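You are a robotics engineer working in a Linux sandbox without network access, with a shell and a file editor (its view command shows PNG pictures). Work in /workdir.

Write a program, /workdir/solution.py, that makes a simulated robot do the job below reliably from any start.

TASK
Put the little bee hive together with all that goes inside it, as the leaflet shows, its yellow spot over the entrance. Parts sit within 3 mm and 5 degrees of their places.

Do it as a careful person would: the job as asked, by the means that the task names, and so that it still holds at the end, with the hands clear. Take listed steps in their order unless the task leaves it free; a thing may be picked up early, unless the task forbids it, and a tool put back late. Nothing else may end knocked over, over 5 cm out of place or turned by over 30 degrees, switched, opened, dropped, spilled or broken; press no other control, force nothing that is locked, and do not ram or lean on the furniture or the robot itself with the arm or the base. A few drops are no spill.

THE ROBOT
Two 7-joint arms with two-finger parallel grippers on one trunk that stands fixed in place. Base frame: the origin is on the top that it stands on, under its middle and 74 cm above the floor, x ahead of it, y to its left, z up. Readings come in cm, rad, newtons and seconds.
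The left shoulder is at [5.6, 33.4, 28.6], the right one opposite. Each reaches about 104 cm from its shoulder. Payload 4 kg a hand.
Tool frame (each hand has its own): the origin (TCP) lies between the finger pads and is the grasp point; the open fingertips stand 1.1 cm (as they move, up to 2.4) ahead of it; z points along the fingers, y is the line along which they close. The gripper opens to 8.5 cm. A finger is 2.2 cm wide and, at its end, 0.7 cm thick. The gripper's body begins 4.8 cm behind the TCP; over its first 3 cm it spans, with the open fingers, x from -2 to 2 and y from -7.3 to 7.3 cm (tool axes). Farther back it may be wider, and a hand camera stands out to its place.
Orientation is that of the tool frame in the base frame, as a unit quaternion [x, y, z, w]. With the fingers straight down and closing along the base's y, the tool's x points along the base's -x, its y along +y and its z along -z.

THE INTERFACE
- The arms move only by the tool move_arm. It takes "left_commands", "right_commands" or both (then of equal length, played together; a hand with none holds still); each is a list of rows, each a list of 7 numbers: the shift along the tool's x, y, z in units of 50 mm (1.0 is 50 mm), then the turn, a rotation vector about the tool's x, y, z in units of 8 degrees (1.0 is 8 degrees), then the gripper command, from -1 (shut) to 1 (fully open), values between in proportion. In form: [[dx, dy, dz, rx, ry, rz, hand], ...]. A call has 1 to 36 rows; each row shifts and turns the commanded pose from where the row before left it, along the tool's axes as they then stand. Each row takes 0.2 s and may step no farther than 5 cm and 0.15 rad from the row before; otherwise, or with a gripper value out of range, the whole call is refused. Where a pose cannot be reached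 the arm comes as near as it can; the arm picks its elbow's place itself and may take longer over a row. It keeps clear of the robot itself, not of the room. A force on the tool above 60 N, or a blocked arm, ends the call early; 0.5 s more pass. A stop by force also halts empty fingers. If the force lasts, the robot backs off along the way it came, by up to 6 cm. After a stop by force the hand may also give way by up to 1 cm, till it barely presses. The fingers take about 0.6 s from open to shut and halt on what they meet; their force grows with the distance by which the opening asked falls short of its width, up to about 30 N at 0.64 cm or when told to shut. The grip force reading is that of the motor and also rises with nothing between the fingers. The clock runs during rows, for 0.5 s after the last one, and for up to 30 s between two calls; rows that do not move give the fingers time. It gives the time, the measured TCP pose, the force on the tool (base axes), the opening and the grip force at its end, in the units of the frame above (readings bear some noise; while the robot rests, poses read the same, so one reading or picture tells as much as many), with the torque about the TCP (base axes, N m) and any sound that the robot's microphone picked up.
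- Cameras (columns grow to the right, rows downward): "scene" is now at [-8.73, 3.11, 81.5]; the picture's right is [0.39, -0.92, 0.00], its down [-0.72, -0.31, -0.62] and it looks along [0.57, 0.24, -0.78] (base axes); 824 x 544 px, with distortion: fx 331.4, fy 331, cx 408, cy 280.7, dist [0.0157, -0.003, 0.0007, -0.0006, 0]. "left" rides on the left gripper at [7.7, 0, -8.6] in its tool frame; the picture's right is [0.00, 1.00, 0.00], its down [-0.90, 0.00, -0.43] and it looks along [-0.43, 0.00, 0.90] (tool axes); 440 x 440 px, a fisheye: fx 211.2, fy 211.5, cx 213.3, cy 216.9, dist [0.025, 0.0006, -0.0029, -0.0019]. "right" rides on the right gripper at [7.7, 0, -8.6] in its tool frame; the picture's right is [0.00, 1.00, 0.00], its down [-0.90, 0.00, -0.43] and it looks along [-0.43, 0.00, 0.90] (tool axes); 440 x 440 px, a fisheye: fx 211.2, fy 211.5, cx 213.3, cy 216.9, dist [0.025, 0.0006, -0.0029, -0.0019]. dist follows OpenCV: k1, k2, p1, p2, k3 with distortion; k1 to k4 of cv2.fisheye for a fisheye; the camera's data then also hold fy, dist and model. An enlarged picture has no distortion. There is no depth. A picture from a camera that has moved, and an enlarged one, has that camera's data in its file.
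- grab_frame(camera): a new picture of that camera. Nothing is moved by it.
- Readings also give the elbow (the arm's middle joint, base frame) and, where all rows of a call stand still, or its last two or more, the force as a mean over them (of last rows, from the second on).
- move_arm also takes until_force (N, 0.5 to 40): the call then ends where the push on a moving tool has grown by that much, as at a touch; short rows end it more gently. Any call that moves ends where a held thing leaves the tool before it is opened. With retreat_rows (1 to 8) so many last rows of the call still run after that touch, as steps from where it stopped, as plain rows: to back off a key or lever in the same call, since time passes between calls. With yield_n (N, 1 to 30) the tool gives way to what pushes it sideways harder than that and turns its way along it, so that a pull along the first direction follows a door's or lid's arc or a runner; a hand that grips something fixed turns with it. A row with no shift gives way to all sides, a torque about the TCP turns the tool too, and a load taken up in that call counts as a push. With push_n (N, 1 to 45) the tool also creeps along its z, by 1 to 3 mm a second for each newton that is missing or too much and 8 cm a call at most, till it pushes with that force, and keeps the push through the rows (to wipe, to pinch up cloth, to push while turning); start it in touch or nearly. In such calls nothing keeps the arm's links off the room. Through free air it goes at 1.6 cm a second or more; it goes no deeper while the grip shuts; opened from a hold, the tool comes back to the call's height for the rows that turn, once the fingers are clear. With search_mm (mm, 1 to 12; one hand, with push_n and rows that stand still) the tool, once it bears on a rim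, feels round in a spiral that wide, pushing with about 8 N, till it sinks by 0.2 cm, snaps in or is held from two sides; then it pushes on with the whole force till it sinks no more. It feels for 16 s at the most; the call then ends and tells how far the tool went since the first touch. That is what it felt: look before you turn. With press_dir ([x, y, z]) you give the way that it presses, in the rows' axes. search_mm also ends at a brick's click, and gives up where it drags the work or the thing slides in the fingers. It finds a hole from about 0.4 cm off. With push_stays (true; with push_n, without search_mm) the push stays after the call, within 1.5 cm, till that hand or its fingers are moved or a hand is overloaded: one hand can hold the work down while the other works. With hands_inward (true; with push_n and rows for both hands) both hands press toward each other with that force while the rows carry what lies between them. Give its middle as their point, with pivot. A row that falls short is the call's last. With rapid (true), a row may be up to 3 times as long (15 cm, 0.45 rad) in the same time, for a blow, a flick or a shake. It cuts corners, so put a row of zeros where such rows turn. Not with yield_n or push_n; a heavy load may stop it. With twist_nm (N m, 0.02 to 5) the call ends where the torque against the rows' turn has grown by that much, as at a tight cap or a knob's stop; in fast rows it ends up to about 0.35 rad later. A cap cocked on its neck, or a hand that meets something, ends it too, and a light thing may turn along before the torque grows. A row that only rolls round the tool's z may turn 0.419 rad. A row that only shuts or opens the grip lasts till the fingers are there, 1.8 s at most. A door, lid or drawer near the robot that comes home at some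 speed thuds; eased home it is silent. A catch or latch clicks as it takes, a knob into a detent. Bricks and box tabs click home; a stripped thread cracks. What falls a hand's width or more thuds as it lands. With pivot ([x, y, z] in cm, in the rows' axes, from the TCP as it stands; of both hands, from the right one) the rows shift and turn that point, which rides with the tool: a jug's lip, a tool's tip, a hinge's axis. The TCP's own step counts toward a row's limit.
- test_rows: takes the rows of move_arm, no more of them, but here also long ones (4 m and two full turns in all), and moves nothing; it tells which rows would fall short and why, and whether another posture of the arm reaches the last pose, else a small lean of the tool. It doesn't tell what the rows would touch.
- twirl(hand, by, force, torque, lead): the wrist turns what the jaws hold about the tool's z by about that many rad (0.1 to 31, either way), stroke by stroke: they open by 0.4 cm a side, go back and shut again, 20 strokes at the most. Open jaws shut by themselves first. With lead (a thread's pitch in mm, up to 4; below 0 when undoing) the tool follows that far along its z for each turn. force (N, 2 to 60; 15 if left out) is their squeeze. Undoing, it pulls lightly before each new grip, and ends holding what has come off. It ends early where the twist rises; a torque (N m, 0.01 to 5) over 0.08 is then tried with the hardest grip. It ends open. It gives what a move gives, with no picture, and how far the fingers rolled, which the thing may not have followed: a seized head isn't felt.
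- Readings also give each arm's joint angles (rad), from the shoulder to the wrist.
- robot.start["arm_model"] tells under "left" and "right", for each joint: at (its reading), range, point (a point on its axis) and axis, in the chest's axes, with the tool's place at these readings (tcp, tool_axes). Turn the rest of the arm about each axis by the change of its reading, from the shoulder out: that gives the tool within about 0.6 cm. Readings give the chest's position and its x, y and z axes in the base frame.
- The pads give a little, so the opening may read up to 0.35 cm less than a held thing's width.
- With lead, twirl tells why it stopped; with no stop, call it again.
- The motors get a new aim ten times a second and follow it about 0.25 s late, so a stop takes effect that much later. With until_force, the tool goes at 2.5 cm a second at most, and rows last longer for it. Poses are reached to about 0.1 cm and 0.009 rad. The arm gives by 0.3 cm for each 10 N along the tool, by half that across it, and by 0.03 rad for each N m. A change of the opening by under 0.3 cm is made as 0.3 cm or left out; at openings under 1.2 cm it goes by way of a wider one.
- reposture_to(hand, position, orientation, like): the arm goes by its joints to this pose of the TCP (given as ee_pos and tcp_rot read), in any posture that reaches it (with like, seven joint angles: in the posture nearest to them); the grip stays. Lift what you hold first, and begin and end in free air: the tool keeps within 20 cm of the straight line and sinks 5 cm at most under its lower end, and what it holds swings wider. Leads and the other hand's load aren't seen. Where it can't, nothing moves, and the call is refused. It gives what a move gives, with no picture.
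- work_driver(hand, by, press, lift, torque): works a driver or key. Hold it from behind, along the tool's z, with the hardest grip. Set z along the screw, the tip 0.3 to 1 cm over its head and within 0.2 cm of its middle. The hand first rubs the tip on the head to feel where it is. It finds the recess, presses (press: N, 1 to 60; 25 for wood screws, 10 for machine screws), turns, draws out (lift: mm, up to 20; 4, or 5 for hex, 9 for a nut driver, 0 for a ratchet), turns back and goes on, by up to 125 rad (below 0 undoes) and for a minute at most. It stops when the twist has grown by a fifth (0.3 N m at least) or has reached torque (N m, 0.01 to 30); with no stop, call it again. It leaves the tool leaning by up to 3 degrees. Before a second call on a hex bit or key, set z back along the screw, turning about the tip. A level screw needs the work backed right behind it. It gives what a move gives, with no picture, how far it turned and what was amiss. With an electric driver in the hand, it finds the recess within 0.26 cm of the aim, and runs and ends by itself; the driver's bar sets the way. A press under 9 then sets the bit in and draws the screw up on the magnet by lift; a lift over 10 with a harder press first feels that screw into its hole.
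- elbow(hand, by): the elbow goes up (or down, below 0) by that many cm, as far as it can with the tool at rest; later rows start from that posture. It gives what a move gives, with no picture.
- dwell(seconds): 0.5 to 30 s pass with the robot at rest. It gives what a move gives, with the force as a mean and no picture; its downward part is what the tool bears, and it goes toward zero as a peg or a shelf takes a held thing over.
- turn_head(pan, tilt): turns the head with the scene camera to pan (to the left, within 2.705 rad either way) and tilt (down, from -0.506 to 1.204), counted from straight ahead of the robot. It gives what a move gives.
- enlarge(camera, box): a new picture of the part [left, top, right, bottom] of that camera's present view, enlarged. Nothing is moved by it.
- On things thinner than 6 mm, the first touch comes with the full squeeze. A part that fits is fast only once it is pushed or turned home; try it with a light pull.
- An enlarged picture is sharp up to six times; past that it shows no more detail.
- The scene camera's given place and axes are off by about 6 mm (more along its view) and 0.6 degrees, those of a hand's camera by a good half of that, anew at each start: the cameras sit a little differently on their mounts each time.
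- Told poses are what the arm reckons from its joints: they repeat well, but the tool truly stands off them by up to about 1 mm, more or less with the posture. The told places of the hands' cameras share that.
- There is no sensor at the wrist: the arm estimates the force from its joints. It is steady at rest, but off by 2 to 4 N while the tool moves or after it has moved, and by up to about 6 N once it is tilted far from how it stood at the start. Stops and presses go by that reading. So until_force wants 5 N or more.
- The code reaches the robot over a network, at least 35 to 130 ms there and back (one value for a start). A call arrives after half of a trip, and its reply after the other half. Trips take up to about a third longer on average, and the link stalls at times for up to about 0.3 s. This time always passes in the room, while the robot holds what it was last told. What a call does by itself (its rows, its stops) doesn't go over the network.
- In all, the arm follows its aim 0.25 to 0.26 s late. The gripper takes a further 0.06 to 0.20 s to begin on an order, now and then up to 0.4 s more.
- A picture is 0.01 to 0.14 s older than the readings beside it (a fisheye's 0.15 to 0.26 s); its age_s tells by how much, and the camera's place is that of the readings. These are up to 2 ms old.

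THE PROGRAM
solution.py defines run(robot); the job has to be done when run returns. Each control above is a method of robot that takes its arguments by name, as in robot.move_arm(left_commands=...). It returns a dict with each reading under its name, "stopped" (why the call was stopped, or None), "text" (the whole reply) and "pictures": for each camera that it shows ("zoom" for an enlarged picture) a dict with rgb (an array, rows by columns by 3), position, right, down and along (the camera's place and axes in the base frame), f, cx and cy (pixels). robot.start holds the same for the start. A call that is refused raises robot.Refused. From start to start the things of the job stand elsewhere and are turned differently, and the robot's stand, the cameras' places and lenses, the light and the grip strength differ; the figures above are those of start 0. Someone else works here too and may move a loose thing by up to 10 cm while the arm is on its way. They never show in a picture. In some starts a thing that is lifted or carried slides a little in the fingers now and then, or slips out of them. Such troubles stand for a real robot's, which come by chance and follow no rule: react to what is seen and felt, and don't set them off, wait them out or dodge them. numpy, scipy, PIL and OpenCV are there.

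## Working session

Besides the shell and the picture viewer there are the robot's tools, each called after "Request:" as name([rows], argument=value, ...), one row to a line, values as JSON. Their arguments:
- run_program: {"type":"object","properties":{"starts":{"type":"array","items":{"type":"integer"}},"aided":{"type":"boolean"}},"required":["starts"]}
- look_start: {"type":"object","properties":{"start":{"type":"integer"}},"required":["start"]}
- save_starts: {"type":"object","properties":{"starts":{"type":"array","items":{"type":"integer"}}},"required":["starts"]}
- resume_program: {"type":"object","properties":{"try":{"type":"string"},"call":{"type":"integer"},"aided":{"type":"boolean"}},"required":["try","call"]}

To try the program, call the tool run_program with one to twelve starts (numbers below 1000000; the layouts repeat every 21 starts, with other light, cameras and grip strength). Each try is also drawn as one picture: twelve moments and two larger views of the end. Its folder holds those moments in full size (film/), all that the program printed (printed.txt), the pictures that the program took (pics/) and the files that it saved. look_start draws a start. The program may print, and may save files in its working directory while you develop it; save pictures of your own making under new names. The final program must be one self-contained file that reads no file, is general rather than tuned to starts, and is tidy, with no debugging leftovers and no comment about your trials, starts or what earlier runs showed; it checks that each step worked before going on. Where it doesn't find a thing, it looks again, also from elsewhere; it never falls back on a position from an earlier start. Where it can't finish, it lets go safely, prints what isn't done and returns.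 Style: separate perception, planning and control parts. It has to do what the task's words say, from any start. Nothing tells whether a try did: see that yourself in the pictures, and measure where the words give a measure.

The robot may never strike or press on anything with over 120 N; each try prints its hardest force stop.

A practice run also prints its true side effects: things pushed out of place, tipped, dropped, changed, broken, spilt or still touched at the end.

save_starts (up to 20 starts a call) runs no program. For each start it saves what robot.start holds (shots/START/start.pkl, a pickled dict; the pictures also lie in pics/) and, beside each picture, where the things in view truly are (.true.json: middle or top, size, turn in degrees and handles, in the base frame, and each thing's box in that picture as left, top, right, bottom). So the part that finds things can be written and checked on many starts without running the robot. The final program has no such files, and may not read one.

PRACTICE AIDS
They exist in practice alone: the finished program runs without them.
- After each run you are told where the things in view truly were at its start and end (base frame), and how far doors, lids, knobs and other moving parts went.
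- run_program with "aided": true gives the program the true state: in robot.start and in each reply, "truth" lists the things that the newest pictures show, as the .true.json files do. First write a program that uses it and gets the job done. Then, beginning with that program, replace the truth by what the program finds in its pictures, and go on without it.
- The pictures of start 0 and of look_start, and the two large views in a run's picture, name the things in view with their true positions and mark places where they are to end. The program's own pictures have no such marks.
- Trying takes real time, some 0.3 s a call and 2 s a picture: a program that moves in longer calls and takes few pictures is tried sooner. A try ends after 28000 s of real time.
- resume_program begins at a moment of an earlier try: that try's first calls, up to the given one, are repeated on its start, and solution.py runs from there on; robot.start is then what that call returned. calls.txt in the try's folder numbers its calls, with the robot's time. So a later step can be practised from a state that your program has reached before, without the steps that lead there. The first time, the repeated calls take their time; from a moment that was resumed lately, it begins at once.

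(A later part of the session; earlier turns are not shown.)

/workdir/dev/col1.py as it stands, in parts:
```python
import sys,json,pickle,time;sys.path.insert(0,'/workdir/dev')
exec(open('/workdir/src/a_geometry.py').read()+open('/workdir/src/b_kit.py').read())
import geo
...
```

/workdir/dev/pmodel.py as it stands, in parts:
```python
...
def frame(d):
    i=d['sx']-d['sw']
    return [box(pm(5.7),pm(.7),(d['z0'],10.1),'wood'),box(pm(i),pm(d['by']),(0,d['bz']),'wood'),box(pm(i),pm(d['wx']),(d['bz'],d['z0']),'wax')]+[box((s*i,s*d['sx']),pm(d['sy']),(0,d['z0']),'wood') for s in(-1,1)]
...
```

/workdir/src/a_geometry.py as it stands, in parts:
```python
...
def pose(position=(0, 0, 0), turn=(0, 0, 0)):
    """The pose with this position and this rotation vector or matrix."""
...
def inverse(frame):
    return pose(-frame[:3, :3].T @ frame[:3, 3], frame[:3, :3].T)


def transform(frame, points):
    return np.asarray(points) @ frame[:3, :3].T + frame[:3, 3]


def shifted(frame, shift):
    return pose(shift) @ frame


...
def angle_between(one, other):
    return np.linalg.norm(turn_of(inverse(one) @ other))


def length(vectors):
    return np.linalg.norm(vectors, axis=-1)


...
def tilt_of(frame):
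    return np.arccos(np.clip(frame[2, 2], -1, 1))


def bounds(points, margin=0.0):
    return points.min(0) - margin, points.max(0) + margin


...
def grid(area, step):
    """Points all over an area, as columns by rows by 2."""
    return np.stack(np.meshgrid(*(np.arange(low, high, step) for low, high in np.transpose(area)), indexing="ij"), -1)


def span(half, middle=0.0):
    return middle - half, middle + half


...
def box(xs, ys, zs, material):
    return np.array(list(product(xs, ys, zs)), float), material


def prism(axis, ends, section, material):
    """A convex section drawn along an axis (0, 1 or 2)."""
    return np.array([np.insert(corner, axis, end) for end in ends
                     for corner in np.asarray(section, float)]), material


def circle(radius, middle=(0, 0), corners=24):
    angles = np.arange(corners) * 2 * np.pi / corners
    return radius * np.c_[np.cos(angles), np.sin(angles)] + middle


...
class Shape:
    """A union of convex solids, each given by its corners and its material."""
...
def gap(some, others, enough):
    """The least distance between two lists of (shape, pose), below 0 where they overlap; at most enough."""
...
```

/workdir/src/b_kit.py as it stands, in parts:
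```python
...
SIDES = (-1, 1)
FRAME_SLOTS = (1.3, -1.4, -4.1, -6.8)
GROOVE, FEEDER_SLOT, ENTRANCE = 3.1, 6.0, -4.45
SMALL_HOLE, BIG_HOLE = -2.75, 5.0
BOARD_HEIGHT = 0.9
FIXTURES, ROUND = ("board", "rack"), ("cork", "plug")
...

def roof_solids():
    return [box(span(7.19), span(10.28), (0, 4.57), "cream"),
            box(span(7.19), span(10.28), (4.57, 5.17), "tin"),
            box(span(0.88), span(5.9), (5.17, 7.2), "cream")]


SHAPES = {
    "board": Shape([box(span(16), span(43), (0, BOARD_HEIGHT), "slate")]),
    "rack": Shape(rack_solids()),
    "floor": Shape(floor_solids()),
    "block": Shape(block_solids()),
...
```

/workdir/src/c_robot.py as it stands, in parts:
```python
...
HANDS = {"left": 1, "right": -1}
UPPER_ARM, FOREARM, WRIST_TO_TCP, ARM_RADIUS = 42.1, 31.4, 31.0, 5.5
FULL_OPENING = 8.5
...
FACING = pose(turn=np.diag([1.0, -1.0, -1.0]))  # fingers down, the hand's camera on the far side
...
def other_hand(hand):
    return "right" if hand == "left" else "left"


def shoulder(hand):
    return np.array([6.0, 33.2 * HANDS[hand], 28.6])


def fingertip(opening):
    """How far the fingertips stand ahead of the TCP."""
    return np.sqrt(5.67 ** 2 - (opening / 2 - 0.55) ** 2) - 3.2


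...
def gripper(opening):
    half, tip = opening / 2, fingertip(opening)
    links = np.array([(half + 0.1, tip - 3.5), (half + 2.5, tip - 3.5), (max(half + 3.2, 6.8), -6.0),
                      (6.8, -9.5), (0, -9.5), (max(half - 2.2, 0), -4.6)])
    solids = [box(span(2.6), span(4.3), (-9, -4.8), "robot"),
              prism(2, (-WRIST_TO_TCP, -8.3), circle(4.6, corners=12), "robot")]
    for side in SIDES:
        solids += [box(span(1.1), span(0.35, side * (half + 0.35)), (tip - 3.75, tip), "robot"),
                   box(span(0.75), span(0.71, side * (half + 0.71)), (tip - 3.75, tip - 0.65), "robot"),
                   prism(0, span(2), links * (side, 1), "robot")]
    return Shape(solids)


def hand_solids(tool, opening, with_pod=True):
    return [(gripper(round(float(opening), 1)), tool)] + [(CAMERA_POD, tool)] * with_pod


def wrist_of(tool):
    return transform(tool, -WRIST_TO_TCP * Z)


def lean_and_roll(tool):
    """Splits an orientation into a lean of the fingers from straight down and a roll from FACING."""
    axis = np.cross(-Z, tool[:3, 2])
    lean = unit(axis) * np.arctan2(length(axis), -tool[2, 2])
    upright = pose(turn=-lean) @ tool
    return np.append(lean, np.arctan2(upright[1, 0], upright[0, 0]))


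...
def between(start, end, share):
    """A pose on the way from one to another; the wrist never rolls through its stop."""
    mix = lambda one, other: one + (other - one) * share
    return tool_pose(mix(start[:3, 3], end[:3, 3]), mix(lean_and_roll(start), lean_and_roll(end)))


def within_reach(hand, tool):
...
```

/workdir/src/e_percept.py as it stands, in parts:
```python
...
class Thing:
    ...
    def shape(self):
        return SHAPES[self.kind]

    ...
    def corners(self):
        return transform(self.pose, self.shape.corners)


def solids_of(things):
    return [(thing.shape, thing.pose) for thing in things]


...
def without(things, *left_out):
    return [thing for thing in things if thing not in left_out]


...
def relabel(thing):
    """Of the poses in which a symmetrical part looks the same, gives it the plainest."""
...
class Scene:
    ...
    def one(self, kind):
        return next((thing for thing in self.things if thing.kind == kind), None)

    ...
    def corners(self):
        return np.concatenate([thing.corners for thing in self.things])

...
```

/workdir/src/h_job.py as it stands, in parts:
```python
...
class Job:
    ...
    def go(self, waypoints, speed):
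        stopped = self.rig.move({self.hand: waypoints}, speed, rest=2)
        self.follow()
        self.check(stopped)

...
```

View /workdir/start0/pics/000_scene.png

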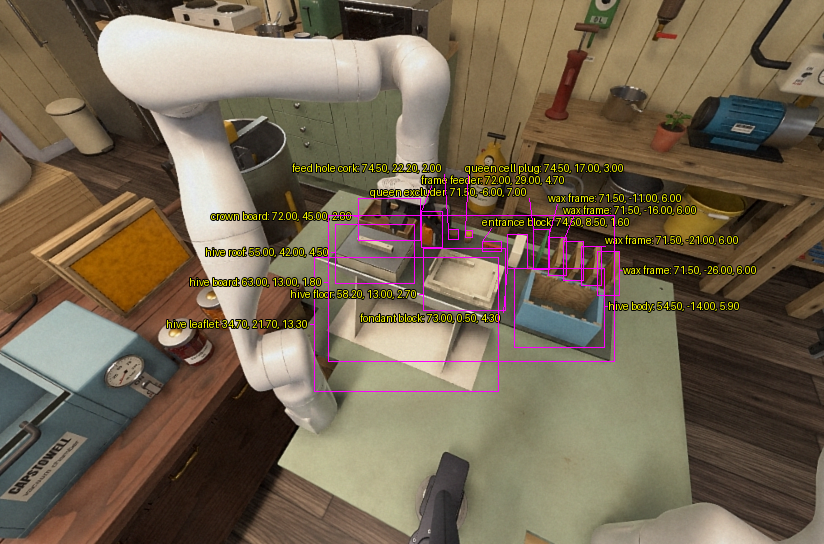

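```bash
cd /workdir && ls runs runs/012_start0 && sed -n 1,140p runs/012_start1/log.txt | cut -c1-220
```

```text
runs:
002_start1
003_start0
004_start0
005_start0
006_start0
007_start0
008_start0
009_start0
010_start1
010_start2
010_start3
010_start4
011_start10
011_start11
011_start12
011_start13
011_start14
011_start15
011_start16
011_start5
011_start6
011_start7
011_start8
011_start9
012_start0
012_start1
012_start2
012_start3

runs/012_start0:
calls.txt
crc.pkl
film
film.png
log.txt
pics
printed.txt
snaps.pkl
solution.py
  20.2   #0 discover 4 cpu 4.6
  41.3   #1 discover 4 cpu 0.0
  41.3   #2 discover 15 cpu 54.0
  41.3   body [ 54.33 -14.02   5.9 ] [ 0.   0.  -0.3] true [54.5, -14.0, 5.9] y90.0 t0 err [-0.17 -0.02  0.  ]
  41.3   feeder [72.11 28.93  4.65] [ 0.  -0.  -0.3] true [72.0, 29.0, 4.7] y90.0 t0 err [ 0.11 -0.07 -0.05]
  41.3   floor [58.25 13.01  2.66] [-0.  -0.  -0.3] true [58.3, 13.0, 2.7] y90.0 t0 err [-0.05  0.01 -0.04]
  41.3   roof [55.16 42.01  4.5 ] [ -0.   -0.  179.7] true [55.0, 42.0, 4.5] y90.0 t0 err [0.16 0.01 0.  ]
  41.3   board [63.03 12.98  0.45] [  0.   -0.  179.5] -
  41.3   fondant [72.89  0.38  4.3 ] [ -0.   -0.  179.2] true [73.0, 0.5, 4.3] y90.0 t0 err [-0.11 -0.12  0.  ]
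  41.3   frame [ 71.41 -11.11   5.95] [ 0.  -0.  -0.1] true [71.5, -11.0, 6.0] y90.0 t0 err [-0.09 -0.11 -0.05]
  41.3   frame [ 71.39 -16.12   5.95] [-0.  -0.  -0.3] true [71.5, -16.0, 6.0] y90.0 t0 err [-0.11 -0.12 -0.05]
  41.3   frame [ 71.31 -21.11   5.95] [-0.  -0.  -0.3] true [71.5, -21.0, 6.0] y90.0 t0 err [-0.19 -0.11 -0.05]
  41.3   frame [ 71.3  -26.12   5.95] [-0.  -0.  -0.3] true [71.5, -26.0, 6.0] y90.0 t0 err [-0.2  -0.12 -0.05]
  41.3   excluder [71.41 -6.09  6.95] [ 0.  -0.  -0.3] true [71.5, -6.0, 7.0] y90.0 t0 err [-0.09 -0.09 -0.05]
  41.3   crown [72.2  44.94  2.75] [ 0.  -0.  -0.3] true [72.0, 45.0, 2.8] y90.0 t0 err [ 0.2  -0.06 -0.05]
  41.3   block [74.48  8.39  1.6 ] [ -0.    0.  179.5] true [74.5, 8.5, 1.6] y90.0 t0 err [-0.02 -0.11 -0.  ]
  41.3   plug [74.52 16.84  3.  ] [   0.     0.  -139.7] true [74.5, 17.0, 3.0] y90.0 t0 err [ 0.02 -0.16 -0.  ]
  41.3   cork [74.56 22.09  1.95] [-0.  -0.  73.6] true [74.5, 22.2, 2.0] y90.0 t0 err [ 0.06 -0.11 -0.05]
  41.3 ===== block
  41.3  plan left [-15.   0.  89.] [-15.   0.  90.] d 1.2 open 3.2
  86.7   #3 confirm True block [74.61  8.38  1.6 ] [ -0.    0.  179.6] moved [ 0.13 -0.01 -0.  ] ev 0.94 [0.98, 0.92]  true [74.5, 8.5, 1.6] y90.0 t0 err [ 0.11 -0.12 -0.  ] cpu 0.7
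  86.7   #4 refresh cpu 0.1 [0.76 0.83 0.71 0.78 0.55 0.62 0.81 0.85 0.81 0.74 0.82 0.84 0.94 0.59 0.73]
  91.9    feel True [-0.05  0.01 -0.03] F [ 2.  -0.1  0.3]
  96.7    settle [-0.03  0.02  0.06] 0.003
  96.7   #5 confirm True block [74.61  8.32  1.6 ] [ -0.    0.  179.7] moved [-0.   -0.06 -0.  ] ev 0.78 [0.78]  true [74.5, 8.5, 1.6] y90.0 t0 err [ 0.11 -0.18 -0.  ] cpu 0.3
  98.2  picked True 1.21 34.3
  98.2  > put
 100.0  > carry
 102.8   #6 measure True block [62.67  8.59  6.77] [ -0.6  -1.5 178.6] moved [-0.02  0.01  0.08] ev 0.73 [0.47, 0.83, 0.84] hive 0.79 true [62.6, 8.6, 6.7] y89.0 t1 err [ 0.07 -0.01  0.07] cpu 1.1
 102.8    held miss [ 0.17 -0.14  3.97] tilt 1.0 turn 1.1 true [-0.22  0.08  3.86]
 106.0    feel True [ 0.01  0.05 -0.07] F [ 1.8 -0.5 -1.5]
 110.7    settle [-0.    0.06 -0.06] 0.003
 110.7   #7 measure True block [62.84  8.51  4.92] [ -0.4  -0.2 179.8] moved [ 0.   -0.   -0.02] ev 0.75 [0.46, 0.89, 0.84] hive 0.76 true [62.8, 8.5, 4.8] y90.0 t1 err [0.04 0.01 0.12] cpu 1.1
 110.7    held miss [ 0.   -0.07  2.12] tilt 0.3 turn 0.2 true [-0.02 -0.02  1.97]
 115.6    settle [-0.02 -0.02  0.03] 0.004
 115.6  align True h 2.20
 119.0    feel True [0.02 0.03 0.2 ] F [-2.4  2.6  3.1]
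 119.0   #8 measure True block [62.88  8.44  2.84] [ -0.9   0.7 179.4] moved [ 0.01 -0.02 -0.07] ev 0.70 [0.26, 0.81, 0.85] hive 0.75 true [62.8, 8.5, 2.8] y90.0 t1 err [ 0.08 -0.06  0.04] cpu 1.1
 119.0    held miss [-0.05  0.02  0.04] tilt 0.7 turn 0.2 true [-0.02 -0.02 -0.03]
 119.0  lower True
 119.0  > let_go
 124.7   #9 measure True block [62.95  8.44  2.78] [ -4.2   0.3 179.7] moved [ 0.12 -0.02 -0.02] ev 0.82 [0.69, 0.89, 0.83] hive 0.79 true [62.9, 8.5, 2.8] y90.0 t0 err [ 0.05 -0.06 -0.02] cpu 1.1
 124.7  inspect True [-0.1   0.01 -0.  ] tilt 0.0 turn 0.1 true [ 0.08 -0.02 -0.03]
 124.7 ===== body
 124.7  plan right [ 0.  0. 90.] [ 0.  0. 90.] d 3.2 open 3.2
 138.9   #10 confirm True body [ 54.39 -14.05   5.9 ] [ 0.   0.  -0.2] moved [ 0.05 -0.03  0.  ] ev 0.86 [0.84, 0.87]  true [54.5, -14.0, 5.9] y90.0 t0 err [-0.11 -0.05  0.  ] cpu 0.8
 138.9   #11 refresh cpu 0.1 [0.86 0.79 0.75 0.84 0.68 0.6  0.77 0.83 0.81 0.74 0.85 0.87 0.78 0.6  0.85]
 145.8    feel True [ 0.04  0.   -0.05] F [-1.2  1.3  0.3]
 149.3    settle [0.02 0.   0.04] 0.003
 149.3   #12 confirm True body [ 54.4  -14.07   5.9 ] [ 0.  -0.  -0.2] moved [ 0.02 -0.02  0.  ] ev 0.82 [0.82]  true [54.5, -14.0, 5.9] y90.0 t0 err [-0.1  -0.07  0.  ] cpu 0.3
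 150.9  picked True 1.21 34.2
 150.9  > put
 152.5  > carry
 157.1   #13 measure True body [57.03 12.89 11.98] [-0.  -0.4 -0.7] moved [-0.03 -0.02  0.01] ev 0.81 [0.82, 0.8, 0.8] hive 0.66 true [57.1, 12.9, 11.9] y90.0 t0 err [-0.07 -0.01  0.08] cpu 1.3
 157.1    held miss [ 0.1  -0.05  3.48] tilt 0.4 turn 0.3 true [ 0.04 -0.11  3.36]
 160.7    feel True [ 0.01 -0.06  0.  ] F [-0.1  1.3 -4. ]
 164.4    settle [-0.03  0.03  0.  ] 0.003
 164.4   #14 measure True body [56.91 12.98 10.23] [ 0.2 -0.  -0.5] moved [-0.01  0.02 -0.03] ev 0.80 [0.84, 0.77, 0.81] hive 0.50 true [57.0, 13.0, 10.2] y90.0 t0 err [-0.09 -0.02  0.03] cpu 1.3
 164.4    held miss [-0.02  0.03  1.73] tilt 0.2 turn 0.1 true [-0.06 -0.01  1.66]
 170.8    settle [-0.05 -0.   -0.02] 0.004
 170.8  align True h 1.75
 173.5    feel True [-0.01  0.03  0.16] F [-1.2  1.5  0.3]
 174.7 !! #15 trace_hive False [ 0.  0. -0.]
 174.7   #16 measure False body [56.88 12.95  8.57] [ 0.1 -0.1 -0.5] moved [0. 0. 0.] ev 0.64 [0.61, 0.69, 0.58] hive 0.38 true [57.0, 12.9, 8.5] y90.0 t0 err [-0.12  0.05  0.07] cpu 2.8
 174.7 !! Setback measure the held part or the hive cannot be made out
 174.7  > free_hand
 174.7  > put_back
 179.4  > carry
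 187.1    stop: stopped in row 14 (right hand): the force on the tool changed by as much as was asked; the [[-0.9, 1.9, -2.4]]
 188.3    stop: stopped in row 2 (right hand): the force on the tool changed by as much as was asked; the  [[-1.1, 2.1, -1.0]]
 189.6    stop: stopped in row 2 (right hand): the force on the tool changed by as much as was asked; the  [[-1.6, 2.1, -1.6]]
 190.8    stop: stopped in row 2 (right hand): the force on the tool changed by as much as was asked; the  [[-1.5, 1.6, -1.9]]
 190.8    feel False [-0.   -0.03  0.55] F [-1.5  1.6 -1.9]
 190.8  > let_go
 194.9  > search
 200.9   #17 confirm True body [ 54.42 -14.16   5.86] [ 0.  -0.2 -0.2] moved [ 0.03 -0.05 -0.07] ev 0.73 [0.8, 0.5, 0.85]  true [54.5, -14.1, 5.9] y90.0 t0 err [-0.08 -0.06 -0.04] cpu 1.0
 200.9  plan right [ 0. -0. 90.] [ 0.  0. 90.] d 3.2 open 3.2
 208.3   #18 confirm True body [ 54.42 -14.16   5.91] [ 0.  -0.3 -0.2] moved [-0.01 -0.    0.05] ev 0.84 [0.85, 0.87, 0.8]  true [54.5, -14.1, 5.9] y90.0 t0 err [-0.08 -0.06  0.01] cpu 1.1
 208.3   #19 refresh cpu 0.2 [0.84 0.78 0.73 0.83 0.67 0.51 0.77 0.77 0.69 0.66 0.67 0.87 0.73 0.6  0.84]
 215.2    feel True [-0.02 -0.04 -0.  ] F [ 0.   1.3 -0.6]
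 218.8    settle [-0.02 -0.02 -0.02] 0.003
 218.8   #20 confirm True body [ 54.41 -14.17   5.97] [-0.1 -0.1 -0.3] moved [-0.01 -0.01  0.06] ev 0.82 [0.82]  true [54.5, -14.1, 5.9] y90.0 t0 err [-0.09 -0.07  0.07] cpu 0.3
 220.3  picked True 1.21 34.2
 220.3  > put
 221.9  > carry
 226.5   #21 measure True body [56.85 12.95 12.08] [-0.1 -0.3 -0.6] moved [-0.04 -0.    0.07] ev 0.81 [0.81, 0.79, 0.81] hive 0.67 true [56.9, 13.0, 12.0] y90.0 t0 err [-0.05 -0.05  0.08] cpu 1.1
 226.5    held miss [-0.09  0.01  3.58] tilt 0.4 turn 0.2 true [-0.16 -0.01  3.46]
 229.8    feel True [-0.    0.01  0.02] F [-0.3  2.  -3.8]
 229.8    settle [-0.    0.01  0.02] 0.004
 229.8   #22 measure True body [56.94 12.95 10.3 ] [-0.1  0.1 -0.6] moved [0.   0.02 0.02] ev 0.80 [0.83, 0.78, 0.8] hive 0.53 true [57.1, 13.0, 10.2] y90.0 t0 err [-0.16 -0.05  0.1 ] cpu 1.3
 229.8    held miss [ 0.02 -0.01  1.8 ] tilt 0.1 turn 0.2 true [ 0.04 -0.01  1.66]
 229.8    settle [0.02 0.02 0.05] 0.004
 229.8  align True h 1.75
 234.4    feel True [0.06 0.   0.17] F [-2.   2.6  1.4]
 235.6 !! #23 trace_hive False [ 0.  0. -0.]
 235.6   #24 measure False body [56.99 12.92  8.58] [-0.1 -0.1 -0.6] moved [0. 0. 0.] ev 0.68 [0.78, 0.68, 0.58] hive 0.43 true [57.1, 12.9, 8.5] y90.0 t0 err [-0.11  0.02  0.08] cpu 2.8
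 235.6 !! Setback measure the held part or the hive cannot be made out
 235.6  > free_hand
 235.6  > put_back
 240.3  > carry
 248.1    stop: stopped in row 14 (right hand): the force on the tool changed by as much as was asked; the [[1.1, -0.2, -2.9]]
 249.3    stop: stopped in row 2 (right hand): the force on the tool changed by as much as was asked; the  [[0.6, 0.2, -2.6]]
 250.7    stop: stopped in row 2 (right hand): the force on the tool changed by as much as was asked; the  [[1.3, 0.5, -3.0]]
 251.9    stop: stopped in row 2 (right hand): the force on the tool changed by as much as was asked; the  [[1.5, 0.4, -2.8]]
 251.9    feel False [0.04 0.02 0.53] F [ 1.5  0.4 -2.8]
 251.9  > let_go
 256.0  > search
 262.0   #25 confirm True body [ 54.42 -14.18   5.99] [-0.  -0.  -0.4] moved [-0.02 -0.01 -0.  ] ev 0.72 [0.79, 0.49, 0.85]  true [54.5, -14.2, 5.9] y90.0 t0 err [-0.08  0.02  0.09] cpu 1.0
 262.0  plan right [-0. -0. 90.] [-0.  0. 90.] d 3.2 open 3.2
 269.4   #26 confirm True body [ 54.41 -14.2    5.99] [-0.  -0.  -0.4] moved [-0.01 -0.02 -0.  ] ev 0.86 [0.84, 0.87]  true [54.5, -14.2, 5.9] y90.0 t0 err [-0.09 -0.    0.09] cpu 0.8
 269.4   #27 refresh cpu 0.1 [0.86 0.73 0.7  0.75 0.61 0.57 0.77 0.76 0.74 0.61 0.84 0.8  0.79 0.57 0.77]
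 276.2    feel True [-0.06 -0.01 -0.03] F [-1.   0.7 -0.5]
 277.4    settle [ 0.    0.   -0.06] 0.002
 277.4   #28 confirm True body [ 54.44 -14.22   5.99] [-0.  -0.  -0.5] moved [ 0.02 -0.01 -0.  ] ev 0.82 [0.82]  true [54.5, -14.2, 5.9] y90.0 t0 err [-0.06 -0.02  0.09] cpu 0.3
 278.9  picked True 1.21 34.4
 278.9  > put
 280.5  > carry
 285.1   #29 measure True body [56.9  12.9  11.97] [-0.  -0.4 -0.8] moved [-0.03  0.    0.01] ev 0.81 [0.82, 0.8, 0.8] hive 0.65 true [57.0, 12.9, 11.9] y90.0 t0 err [-0.1   0.    0.07] cpu 1.2
 285.1    held miss [-0.03 -0.05  3.47] tilt 0.4 turn 0.4 true [-0.06 -0.11  3.36]
 288.4    feel True [ 0.02 -0.    0.05] F [-1.3  1.2 -3.6]
 288.4    settle [ 0.02 -0.    0.05] 0.004
 288.4   #30 measure True body [56.94 12.97 10.22] [-0.   0.3 -0.4] moved [ 0.    0.02 -0.06] ev 0.80 [0.83, 0.78, 0.81] hive 0.53 true [57.0, 13.0, 10.2] y90.0 t0 err [-0.06 -0.03  0.02] cpu 1.3
 288.4    held miss [0.01 0.   1.72] tilt 0.3 turn 0.0 true [-0.06 -0.01  1.66]
 288.4    settle [ 0.04  0.   -0.  ] 0.005
 288.4  align True h 1.75
 293.2    feel True [-0.03  0.01  0.11] F [-2.1 -0.3  1.4]
 293.2   #31 measure True body [56.91 12.95  8.5 ] [-0.  -0.2 -0.4] moved [ 0.02 -0.03 -0.  ] ev 0.80 [0.82, 0.78, 0.8] hive 0.46 true [57.0, 13.0, 8.5] y90.0 t0 err [-0.09 -0.05  0.  ] cpu 1.3
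 293.2    held miss [-0.05  0.01  0.  ] tilt 0.2 turn 0.0 true [-0.06 -0.01 -0.04]
 293.2  lower True
 293.2  > let_go
 298.9   #32 measure True body [56.91 12.95  8.49] [-0.  -0.2 -0.4] moved [-0.05  0.   -0.01] ev 0.82 [0.83, 0.78, 0.84] hive 0.46 true [57.0, 13.0, 8.5] y90.0 t0 err [-0.09 -0.05 -0.01] cpu 1.2
 298.9  inspect True [-0.04 -0.01 -0.  ] tilt 0.0 turn 0.0 true [-0.06 -0.01 -0.04]
 298.9 ===== excluder
 298.9  plan right [ -0. -23.  -0.] [ -0. -23.  -0.] d 2.4 open 2.4
 305.9   #33 confirm True excluder [71.53 -6.13  6.95] [ 0.  -0.  -0.4] moved [ 0.12 -0.04 -0.  ] ev 0.81 [0.86, 0.77]  true [71.5, -6.0, 7.0] y90.0 t0 err [ 0.03 -0.13 -0.05] cpu 0.6
 305.9   #34 refresh cpu 0.1 [0.85 0.8  0.57 0.76 0.69 0.64 0.67 0.63 0.75 0.72 0.81 0.86 0.83 0.73 0.91]
 311.8    feel True [-0.02  0.07 -0.01] F [-1.1 -0.4  0.7]
 313.0    settle [-0.01 -0.02 -0.  ] 0.004
 313.0   #35 confirm True excluder [70.43 -6.07  6.95] [ 0.  -0.  -0.3] moved [-1.1   0.06 -0.  ] ev 0.86 [0.86]  true [71.5, -6.0, 7.0] y90.0 t0 err [-1.07 -0.07 -0.05] cpu 0.2
 313.0 !! Setback pick the part is not between the fingers
```

```bash
cd /workdir && cp -r src /tmp/src_before_refactor && grep -h "left the tool" runs/012_start*/log.txt | head -3 | cut -c1-250; grep -h "left the tool" runs/012_start*/calls.txt | head -3 | cut -c1-400
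cat > src/f_planning.py <<'EOF'


# ======================================================================== planning

class Setback(Exception):
    """Something went wrong that another attempt may mend."""


class Impasse(Exception):
    """The job cannot be taken further."""


@dataclass(frozen=True)
class Step:
    """A part, what bears it, its seat there, how far above the seat the two first meet and the push that it needs."""
    kind: str
    base: str
    seat: tuple
    entry: float
    press: float = 0.0


STEPS = (
    Step("block", "floor", (4.55, ENTRANCE, 1.2), 1.4),
    Step("body", "floor", (-1.25, 0, 2.6), 0.95),
    Step("excluder", "body", (0, GROOVE, -1.4), 11.4),
    *(Step("frame", "body", (0, slot, 0.8), 9.2) for slot in FRAME_SLOTS),
    Step("feeder", "body", (0, FEEDER_SLOT, 3.4), 7.3),
    Step("fondant", "feeder", (0, 0, 0.35), 7.15),
    Step("crown", "body", (0, 0, 10), 0.9),
    Step("cork", "crown", (0, BIG_HOLE, 1.1), 0.7, press=14),
    Step("plug", "crown", (0, SMALL_HOLE, -0.7), 2.5, press=14),
    Step("roof", "crown", (0, 0, -0.8), 4.5),
)

# ------------------------------------------------------------------------ grips

TILTS = np.radians([0, 8, -8, 15, -15, 23, -23, 32, -32, 45, -45])
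FAN = np.radians(np.arange(0, 360, 15))


@dataclass(frozen=True, eq=False)
class Grip:
    """In a part's frame: the tool, the way that it comes in, the width between the pads, and how poor a choice it is."""
    tool: np.ndarray
    way: np.ndarray
    width: float
    cost: float


@dataclass(frozen=True)
class Handling:
    grips: list
    spins: int = 2  # how many ways round the part fits
    release: float = 1.2  # how far the fingers open to let go
    soft: bool = False


def pinch(point, axis, angle, beyond, width):
    """The tool closing along an axis and turned about it, with its fingertips so far beyond a point."""
    ahead = X if axis[2] else -Z
    tool = pose(turn=axis * angle) @ pose(turn=np.c_[np.cross(axis, ahead), axis, ahead])
    return shifted(tool, point + tool[:3, 2] * (beyond - fingertip(width)))


def from_above(spots, width, depths):
    """Grips at points of a part's top, each with its line of closing; the fingers reach down to the depths."""
    return [Grip(pinch(spot - Z * depth / 2, side * axis, tilt, (depth / 2 - 1.1 * abs(np.sin(tilt))) / np.cos(tilt), width),
                 -Z, width, 4 * abs(tilt) + 1.5 * rank + 3 * shallow)
            for (rank, (spot, axis)), (shallow, depth), tilt, side
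            in product(enumerate(spots), enumerate(depths), TILTS, SIDES)]


def all_round(points, axis, width, beyonds, angles=FAN):
    """Grips from all sides of an axis, for a part that has fallen over."""
    tools = [(pinch(point, side * axis, angle, beyond, width), shallow)
             for point, (shallow, beyond), angle, side in product(points, enumerate(beyonds), angles, SIDES)]
    return [Grip(tool, tool[:3, 2], width, 8 + 2 * shallow) for tool, shallow in tools]


def walls(x, y, top):
    return ((-x, 0, top), X), ((x, 0, top), X), ((0, -y, top), Y), ((0, y, top), Y)


def mirrored(*points):
    return [(side * x, y, z) for x, y, z in points for side in SIDES]


HANDLING = {
    "block": Handling(from_above([((0, 0, 1.4), X)], 1.2, (1.2, 0.9))
                      + all_round([(0, 0, 0.7)], Y, 6.0, (0, -0.3)) + all_round([(0, 0, 0.7)], X, 1.2, (0,)), release=0.8),
    "body": Handling(from_above(walls(5.8, 8.9, 10), 1.2, (3.2, 2.6)), spins=1),
    "excluder": Handling(from_above([((0, 0, 12.1), Y)], 0.4, (2.4, 1.4))
                         + all_round(mirrored((4.0, 0, 11.0)), Y, 0.4, (1.0,))),
    "frame": Handling(from_above([((0, 0, 10.1), Y)], 1.4, (1.7, 1.1, 0.6))
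                      + all_round(mirrored((4.5, 0, 9.2), (4.3, 0, 0.5)), Y, 1.4, (1.0,))
                      + all_round(mirrored((4.5, 0, 7.2)), X, 0.53, (-0.25,), FAN[[6, 18]]), release=0.4),
    "feeder": Handling(from_above([((0, 0, 7.5), Y)], 4.2, (1.6, 0.8))
                       + all_round([(0, 0, 3.75)], Y, 4.2, (0, -1.5)) + all_round([(0, 0, 3.75)], Z, 7.5, (0, -1)), release=0.6),
    "fondant": Handling(from_above([((0, 0, 6.8), Y)], 3.2, (1.9, 1.0))
                        + all_round([(0, 0, 3.4)], Y, 3.2, (0.5, -1)) + all_round([(0, 0, 3.4)], Z, 6.8, (0.5, -0.3)),
                        release=0.5, soft=True),
    "crown": Handling(from_above(walls(6.1, 9.2, 3.7), 0.6, (1.7, 1.3))
                      + all_round([(0, side * 9.2, 0)], Y, 0.6, (1.0,), FAN[[12]]) if False else [], spins=1),
}
EOF
echo
```

```text
 633.0    stop: stopped in row 8 (right hand): the held thing left the tool; the commanded pose is now the [[0.2, -2.0, -0.4]]
 633.0 !! Setback go stopped in row 8 (right hand): the held thing left the tool; the commanded pose is now the measured one
 404.4    stop: stopped in row 18 (right hand): the held thing left the tool; the commanded pose is now th [[-1.3, -2.1, 2.0]]
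```

```bash
cd /workdir && python3 - <<'EOF'
s=open('src/f_planning.py').read()
s=s[:s.index('def walls(x, y, top):')]
s+='''def walls(x, y, z):
    return ((-x, 0, z), X), ((x, 0, z), X), ((0, -y, z), Y), ((0, y, z), Y)


def from_below(spots, width, beyonds):
    return [grip for spot, axis in spots for grip in all_round([spot], axis, width, beyonds, FAN[10:15])]


def both_ends(*points):
    return [(side * x, 0, z) for x, z in points for side in SIDES]


HANDLING = {
    "block": Handling([*from_above([((0, 0, 1.4), X)], 1.2, (1.2, 0.9)), *all_round([0.7 * Z], Y, 6.0, (0, -0.3)),
                       *all_round([0.7 * Z], X, 1.2, (0,))], release=0.8),
    "body": Handling([*from_above(walls(5.8, 8.9, 10), 1.2, (3.2, 2.6)), *from_below(walls(5.8, 8.9, 0), 1.2, (3,))], spins=1),
    "excluder": Handling([*from_above([((0, 0, 12.1), Y)], 0.4, (2.4, 1.4)), *all_round(both_ends((4, 11)), Y, 0.4, (1,))]),
    "frame": Handling([*from_above([((0, 0, 10.1), Y)], 1.4, (1.7, 1.1, 0.6)),
                       *all_round(both_ends((4.5, 9.2), (4.3, 0.5)), Y, 1.4, (1,)),
                       *all_round(both_ends((4.5, 7.2)), X, 0.53, (-0.25,), FAN[[6, 18]])], release=0.4),
    "feeder": Handling([*from_above([((0, 0, 7.5), Y)], 4.2, (1.6, 0.8)), *all_round([3.75 * Z], Y, 4.2, (0, -1.5)),
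                        *all_round([3.75 * Z], Z, 7.5, (0, -1))], release=0.6),
    "fondant": Handling([*from_above([((0, 0, 6.8), Y)], 3.2, (1.9, 1.0)), *all_round([3.4 * Z], Y, 3.2, (0.5, -1)),
                         *all_round([3.4 * Z], Z, 6.8, (0.5, -0.3))], release=0.5, soft=True),
    "crown": Handling([*from_above(walls(6.1, 9.2, 3.7), 0.6, (1.7, 1.3)), *from_below(walls(6.1, 9.2, 0), 0.6, (1, 0.5))],
                      spins=1),
    "cork": Handling([*from_above([((0, 0, 2.1), axis) for axis in (Y, X)], 3.2, (1.15, 0.8)),
                      *all_round([1.4 * Z], Y, 3.2, (0.5, 0.3))], spins=8, release=0.8),
    "plug": Handling([*from_above([((0, 0, 3.8), axis) for axis in (Y, X)], 2.2, (1.1, 0.8)),
                      *all_round([3.15 * Z], Y, 2.2, (0.5, 0.25)), *all_round([1.0 * Z], Y, 1.2, (0.5,))], spins=8, release=0.8),
    "roof": Handling([*from_above([((0, 0, 7.2), X)], 1.76, (1.8, 1.3)), *from_below(walls(6.9, 10, 0), 0.6, (2.5,))]),
}

# ------------------------------------------------------------------------ plans

HOVER, LIFT, APPROACH = 2.5, 4.0, 2.5  # fingertips off a part; a part off its place; a part over its entry
TURNS_TO_GO = (0, 1, 1, 2, 2, 2)  # for each way of lying, how often a part has to be turned over to stand upright

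# The table, and the room on the robot's side of the board in which the leaflet stands; in the board's frame.
KEEP_OUT = Shape([box(span(45), span(70), (-3, 0), "table"),
                  prism(1, span(45), [(-15.5, 0), (-32, 27.5), (-45, 27.5), (-45, 0)], "leaflet")])


def miss_of(thing, seat):
    """How a part stands off a pose: the shift of its middle, its tilt and its turn."""
    local = inverse(seat) @ thing.pose
    turn = 0.0 if thing.kind in ROUND else np.arctan2(local[1, 0], local[0, 0])
    period = 2 * np.pi / HANDLING[thing.kind].spins
    return (transform(local, thing.shape.middle) - thing.shape.middle, tilt_of(local),
            abs((turn + period / 2) % period - period / 2))


def seated(thing, seat, slack=1.0):
    shift, tilt, turn = miss_of(thing, seat)
    return max(length(shift[:2]) / 0.26, abs(shift[2]) / 0.2, tilt / 0.065, turn / 0.065) < slack


def turns_to_go(thing):
    return TURNS_TO_GO[np.argmax([lie[2, :3] @ thing.pose[2, :3] for lie in thing.shape.lies])]


def strain(hand, tool):
    """How awkward a pose is for the arm."""
    angles = lean_and_roll(tool)
    return max(length(wrist_of(tool) - shoulder(hand)) - 66, 0) / 3 + 0.1 * angles[3] ** 2 + length(angles[:3]) ** 2


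@dataclass(eq=False)
class Plan:
    """How one hand takes a part to a place on a base: to its seat, or to the board to be gripped anew."""
    thing: Thing
    hand: str
    grip: Grip
    base: Thing
    place: np.ndarray  # in the base's frame
    entry: float = 0.0
    press: float = 0.0
    opening: float = FULL_OPENING

    @property
    def final(self):
        return self.base.kind != "board"

    @property
    def handling(self):
        return HANDLING[self.thing.kind]

    @property
    def grasp(self):
        return self.thing.pose @ self.grip.tool

    @property
    def hover(self):
        return self.drawn_back(self.grasp)

    def drawn_back(self, tool):
        """The tool, drawn back from where it grips until the fingers are clear of the part."""
        way, tips = self.grip.way, [(side * 1.1, 0, fingertip(self.grip.width)) for side in SIDES]
        depth = (transform(self.grip.tool, tips) @ way).max() - (self.thing.shape.corners @ way).min()
        return tool @ pose(-self.grip.tool[:3, :3].T @ way * (depth + HOVER))

    def seat(self, height=0.0):
        return shifted(self.base.pose @ self.place, Z * height)

    def tool(self, height=0.0):
        return self.seat(height) @ self.grip.tool

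    def load(self, tool):
        return [*hand_solids(tool, self.grip.width), (self.thing.shape, tool @ inverse(self.grip.tool))]


class Planner:
    """Chooses grips, places, ways and where to look from."""

    def __init__(self, scene):
        self.scene = scene
        self.tried = []  # a grip that has been used on the present part is a second choice

    def obstacles(self, *left_out):
        return [*solids_of(without(self.scene.things, *left_out)), (KEEP_OUT, self.scene.one("board").pose)]

    def next_part(self, step):
        """Of the loose parts for a step, the one nearest to the hive."""
        self.tried = []
        return min((thing for thing in self.scene.loose if thing.kind == step.kind),
                   key=lambda thing: length(thing.middle - self.scene.hive[0].middle))

    def seat(self, step):
        return self.scene.one(step.base).pose @ pose(step.seat)

    def plan(self, step, thing):
        """Takes a part to its seat, or else to a place on the board from which that can be done."""
        around = self.obstacles(thing)
        plan = self.choose(self.to_seat(step, thing), around) or self.choose(
            self.to_board(thing, turns_to_go(thing)), around, lambda plan: self.leads_on(step, plan, around))
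        if plan is None:
            raise Setback("no hand can take the part as it lies")
        self.tried.append(plan.grip)
        return plan

    def leads_on(self, step, plan, around):
        thing = Thing(step.kind, plan.seat())
        relabel(thing)
        return self.choose(self.to_seat(step, thing), around) \\
            or self.choose(self.to_board(thing, turns_to_go(thing) - 1), around)

    def grasps(self, thing):
        """The hands and grips with which a part is within reach, each with its cost."""
        aside = thing.middle[1] - self.scene.hive[0].middle[1]
        for (hand, side), grip in product(HANDS.items(), HANDLING[thing.kind].grips):
            tool = thing.pose @ grip.tool
            if tool[2, 2] < 0.15 and within_reach(hand, tool) and within_reach(hand, shifted(tool, Z * (LIFT + 2))):
                yield grip.cost + strain(hand, tool) + max(-aside * side - 8, 0) / 3 + self.tried.count(grip), hand, grip

    def to_seat(self, step, thing):
        spins = HANDLING[step.kind].spins
        places = [pose(step.seat, Z * 2 * np.pi * k / spins) for k in range(spins)]
        for (cost, hand, grip), place in product(self.grasps(thing), places):
            yield cost, Plan(thing, hand, grip, self.scene.one(step.base), place, step.entry, step.press)

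    def to_board(self, thing, most_turns):
        """Plans that set a part down at a free spot, with at most so many turns left to go."""
        places = [(room + 6 * turns, pose(spot, Z * heading) @ pose(-transform(lie, thing.shape.middle) * (1, 1, 0)) @ lie)
                  for (room, spot), heading, (lie, turns)
                  in product(self.free_spots(thing), FAN[::3], zip(thing.shape.lies, TURNS_TO_GO)) if turns <= most_turns]
        for (cost, hand, grip), (extra, place) in product(self.grasps(thing), places if thing.kind != "excluder" else ()):
            if place[2, :3] @ grip.tool[:3, 2] < 0.05 and abs(place[2, :3] @ grip.tool[:3, 1]) < 0.2:
                yield cost + extra, Plan(thing, hand, grip, self.scene.one("board"), place)

    def free_spots(self, thing):
        """A few roomy spots on the board, in its frame, each with a cost."""
        board, margin = self.scene.one("board"), np.clip(0.8 * thing.shape.radius, 4, 10)
        spots = grid(bounds(board.shape.corners[:, :2], -margin), 1.5).reshape(-1, 2)
        taken = np.concatenate([transform(inverse(board.pose) @ other.pose, other.shape.skin)[::3, :2]
                                for other in without(self.scene.things, board) if length(other.middle - thing.middle) > 0])
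        room, result = length(spots[:, None] - taken).min(1), []
        while len(result) < 6 and room.max() > margin:
            spot = spots[room.argmax()]
            result.append((max(12 - room.max(), 0) / 2, (*spot, BOARD_HEIGHT)))
            room[length(spots - spot) < 7] = 0
        return result

    def choose(self, options, around, useful=bool):
        """The cheapest useful plan that is within reach and leaves the hand room at both ends, or None."""
        openings, ranked, useless = {}, [], []
        for cost, plan in options:
            low, high = plan.tool(), plan.tool(plan.entry + 2 * APPROACH)
            if within_reach(plan.hand, low) and within_reach(plan.hand, high):
                ranked.append((cost + strain(plan.hand, low) + 0.5 * angle_between(plan.grasp, low), plan))
        for _, plan in sorted(ranked, key=lambda each: each[0]):
            watcher = hand_solids(self.post(other_hand(plan.hand)), FULL_OPENING)
            if (plan.hand, plan.grip) not in openings:
                openings[plan.hand, plan.grip] = self.opening(plan, around + watcher)
            plan.opening = openings[plan.hand, plan.grip]
            if plan.opening and id(plan.place) not in useless and self.drop(plan, around + watcher) is not None:
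                if useful(plan):
                    return plan
                useless.append(id(plan.place))
                if len(useless) > 5:
                    break
        return None

    @staticmethod
    def opening(plan, around):
        """How wide the fingers can be on their way in, or None if there is no room for them."""
        width, around = plan.grip.width, [*around, *solids_of([plan.thing])]
        path = [between(plan.grasp, plan.hover, share) for share in (0, 0.3, 0.6, 1)]
        fits = lambda room: all(gap(hand_solids(tool, width + room), around, 0.2) >= min(room / 8, 0.08) for tool in path)
        if not fits(0.35):
            return None
        return next(width + room for room in (2.0, 1.2, 0.7, 0.35) if width + room <= FULL_OPENING and fits(room))

    @staticmethod
    def drop(plan, around):
        """How far above its place a part has to be let go for the fingers to stay clear; None if too far."""
        width, most = plan.grip.width, 0.0 if plan.press else max(0.4 * plan.entry, 0.5)

        def clear(height):
            tool, opened = plan.tool(height), min(width + plan.handling.release, FULL_OPENING)
            return all(gap(hand_solids(*each), around, 0.2) > 0.06
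                       for each in ((tool, opened), (tool, width), (plan.drawn_back(tool), opened)))

        return next(height for height in (*np.arange(0, most, 0.1), most) if clear(height)) if clear(most) else None

    @staticmethod
    def route(hand, start, end, load, obstacles, room, rise=0.0):
        """Waypoints straight up, across and straight down: the lowest way that leaves room."""
        raised = lambda tool, height: shifted(tool, Z * max(height - tool[2, 3], 0))
        first = start[2, 3] + rise
        for margin, height in product((room, room / 2, room / 5), min(first, end[2, 3]) + np.arange(0, 29, 1.5)):
            up, over = raised(start, max(height, first)), raised(end, height)
            count = 3 + int(length(over[:3, 3] - up[:3, 3]) / 2.5 + 8 * angle_between(up, over))
            way = [between(up, over, share) for share in np.linspace(0, 1, count)]
            if all(within_reach(hand, tool) for tool in way[int(height <= start[2, 3]):]) \\
                    and all(gap(load(tool), obstacles, margin + 0.1) >= margin for tool in way[1:]):
                return [up, over, end]
        raise Setback("no way for the hand")

    def post(self, hand):
        """Where an idle hand watches the hive from."""
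        side, middle = HANDS[hand], self.scene.hive[0].middle
        return pose((middle[0] - 6, middle[1] + 28.5 * side, 34), -0.26 * Y) @ pose(turn=-0.96 * side * X) @ FACING

    def lookout(self, hand, point, roll):
        """The pose nearest over a point from which a hand can look down on it."""
        height = self.scene.corners[:, 2].max() + 10
        poses = (station(point + (shoulder(hand) - point) * share, roll, height) for share in np.arange(0, 0.6, 0.04))
        return next((tool for tool in poses if within_reach(hand, tool)), self.post(hand))


def station(point, roll, height):
    """A pose from which a hand's camera looks down on a point."""
    return pose((point[0] - (1 if roll else 5), point[1], height), -0.21 * Y) @ pose(turn=roll * Z) @ FACING
'''
open('src/f_planning.py','w').write(s)

s=open('src/b_kit.py').read()
old=s[s.index('def roof_solids():'):s.index('SHAPES = {')]
new='''def roof_solids():
    solids = [box(span(7.19), span(10.28), (4.57, 5.17), "tin"), box(span(0.88), span(5.9), (5.17, 7.2), "cream"),
              box(span(6.6), span(9.7), (4.5, 4.57), "cream")]
    for side in SIDES:
        solids += [box((side * 6.6, side * 7.19), span(10.28), (0, 4.57), "cream"),
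                   box(span(6.6), (side * 9.7, side * 10.28), (0, 4.57), "cream")]
    return solids


'''
s=s.replace(old,new)
open('src/b_kit.py','w').write(s)

s=open('src/c_robot.py').read()
s=s.replace('''              prism(2, (-WRIST_TO_TCP, -8.3), circle(4.6, corners=12), "robot")]''','''              prism(2, (-WRIST_TO_TCP, -8.3), circle(4.6, corners=12), "robot"),
              prism(2, span(6, -WRIST_TO_TCP), circle(6.5, corners=12), "robot")]''')
open('src/c_robot.py','w').write(s)
EOF
grep -n "opening" src/c_robot.py | head
```

```text
21:def fingertip(opening):
23:    return np.sqrt(5.67 ** 2 - (opening / 2 - 0.55) ** 2) - 3.2
27:def gripper(opening):
28:    half, tip = opening / 2, fingertip(opening)
41:def hand_solids(tool, opening, with_pod=True):
42:    return [(gripper(round(float(opening), 1)), tool)] + [(CAMERA_POD, tool)] * with_pod
```

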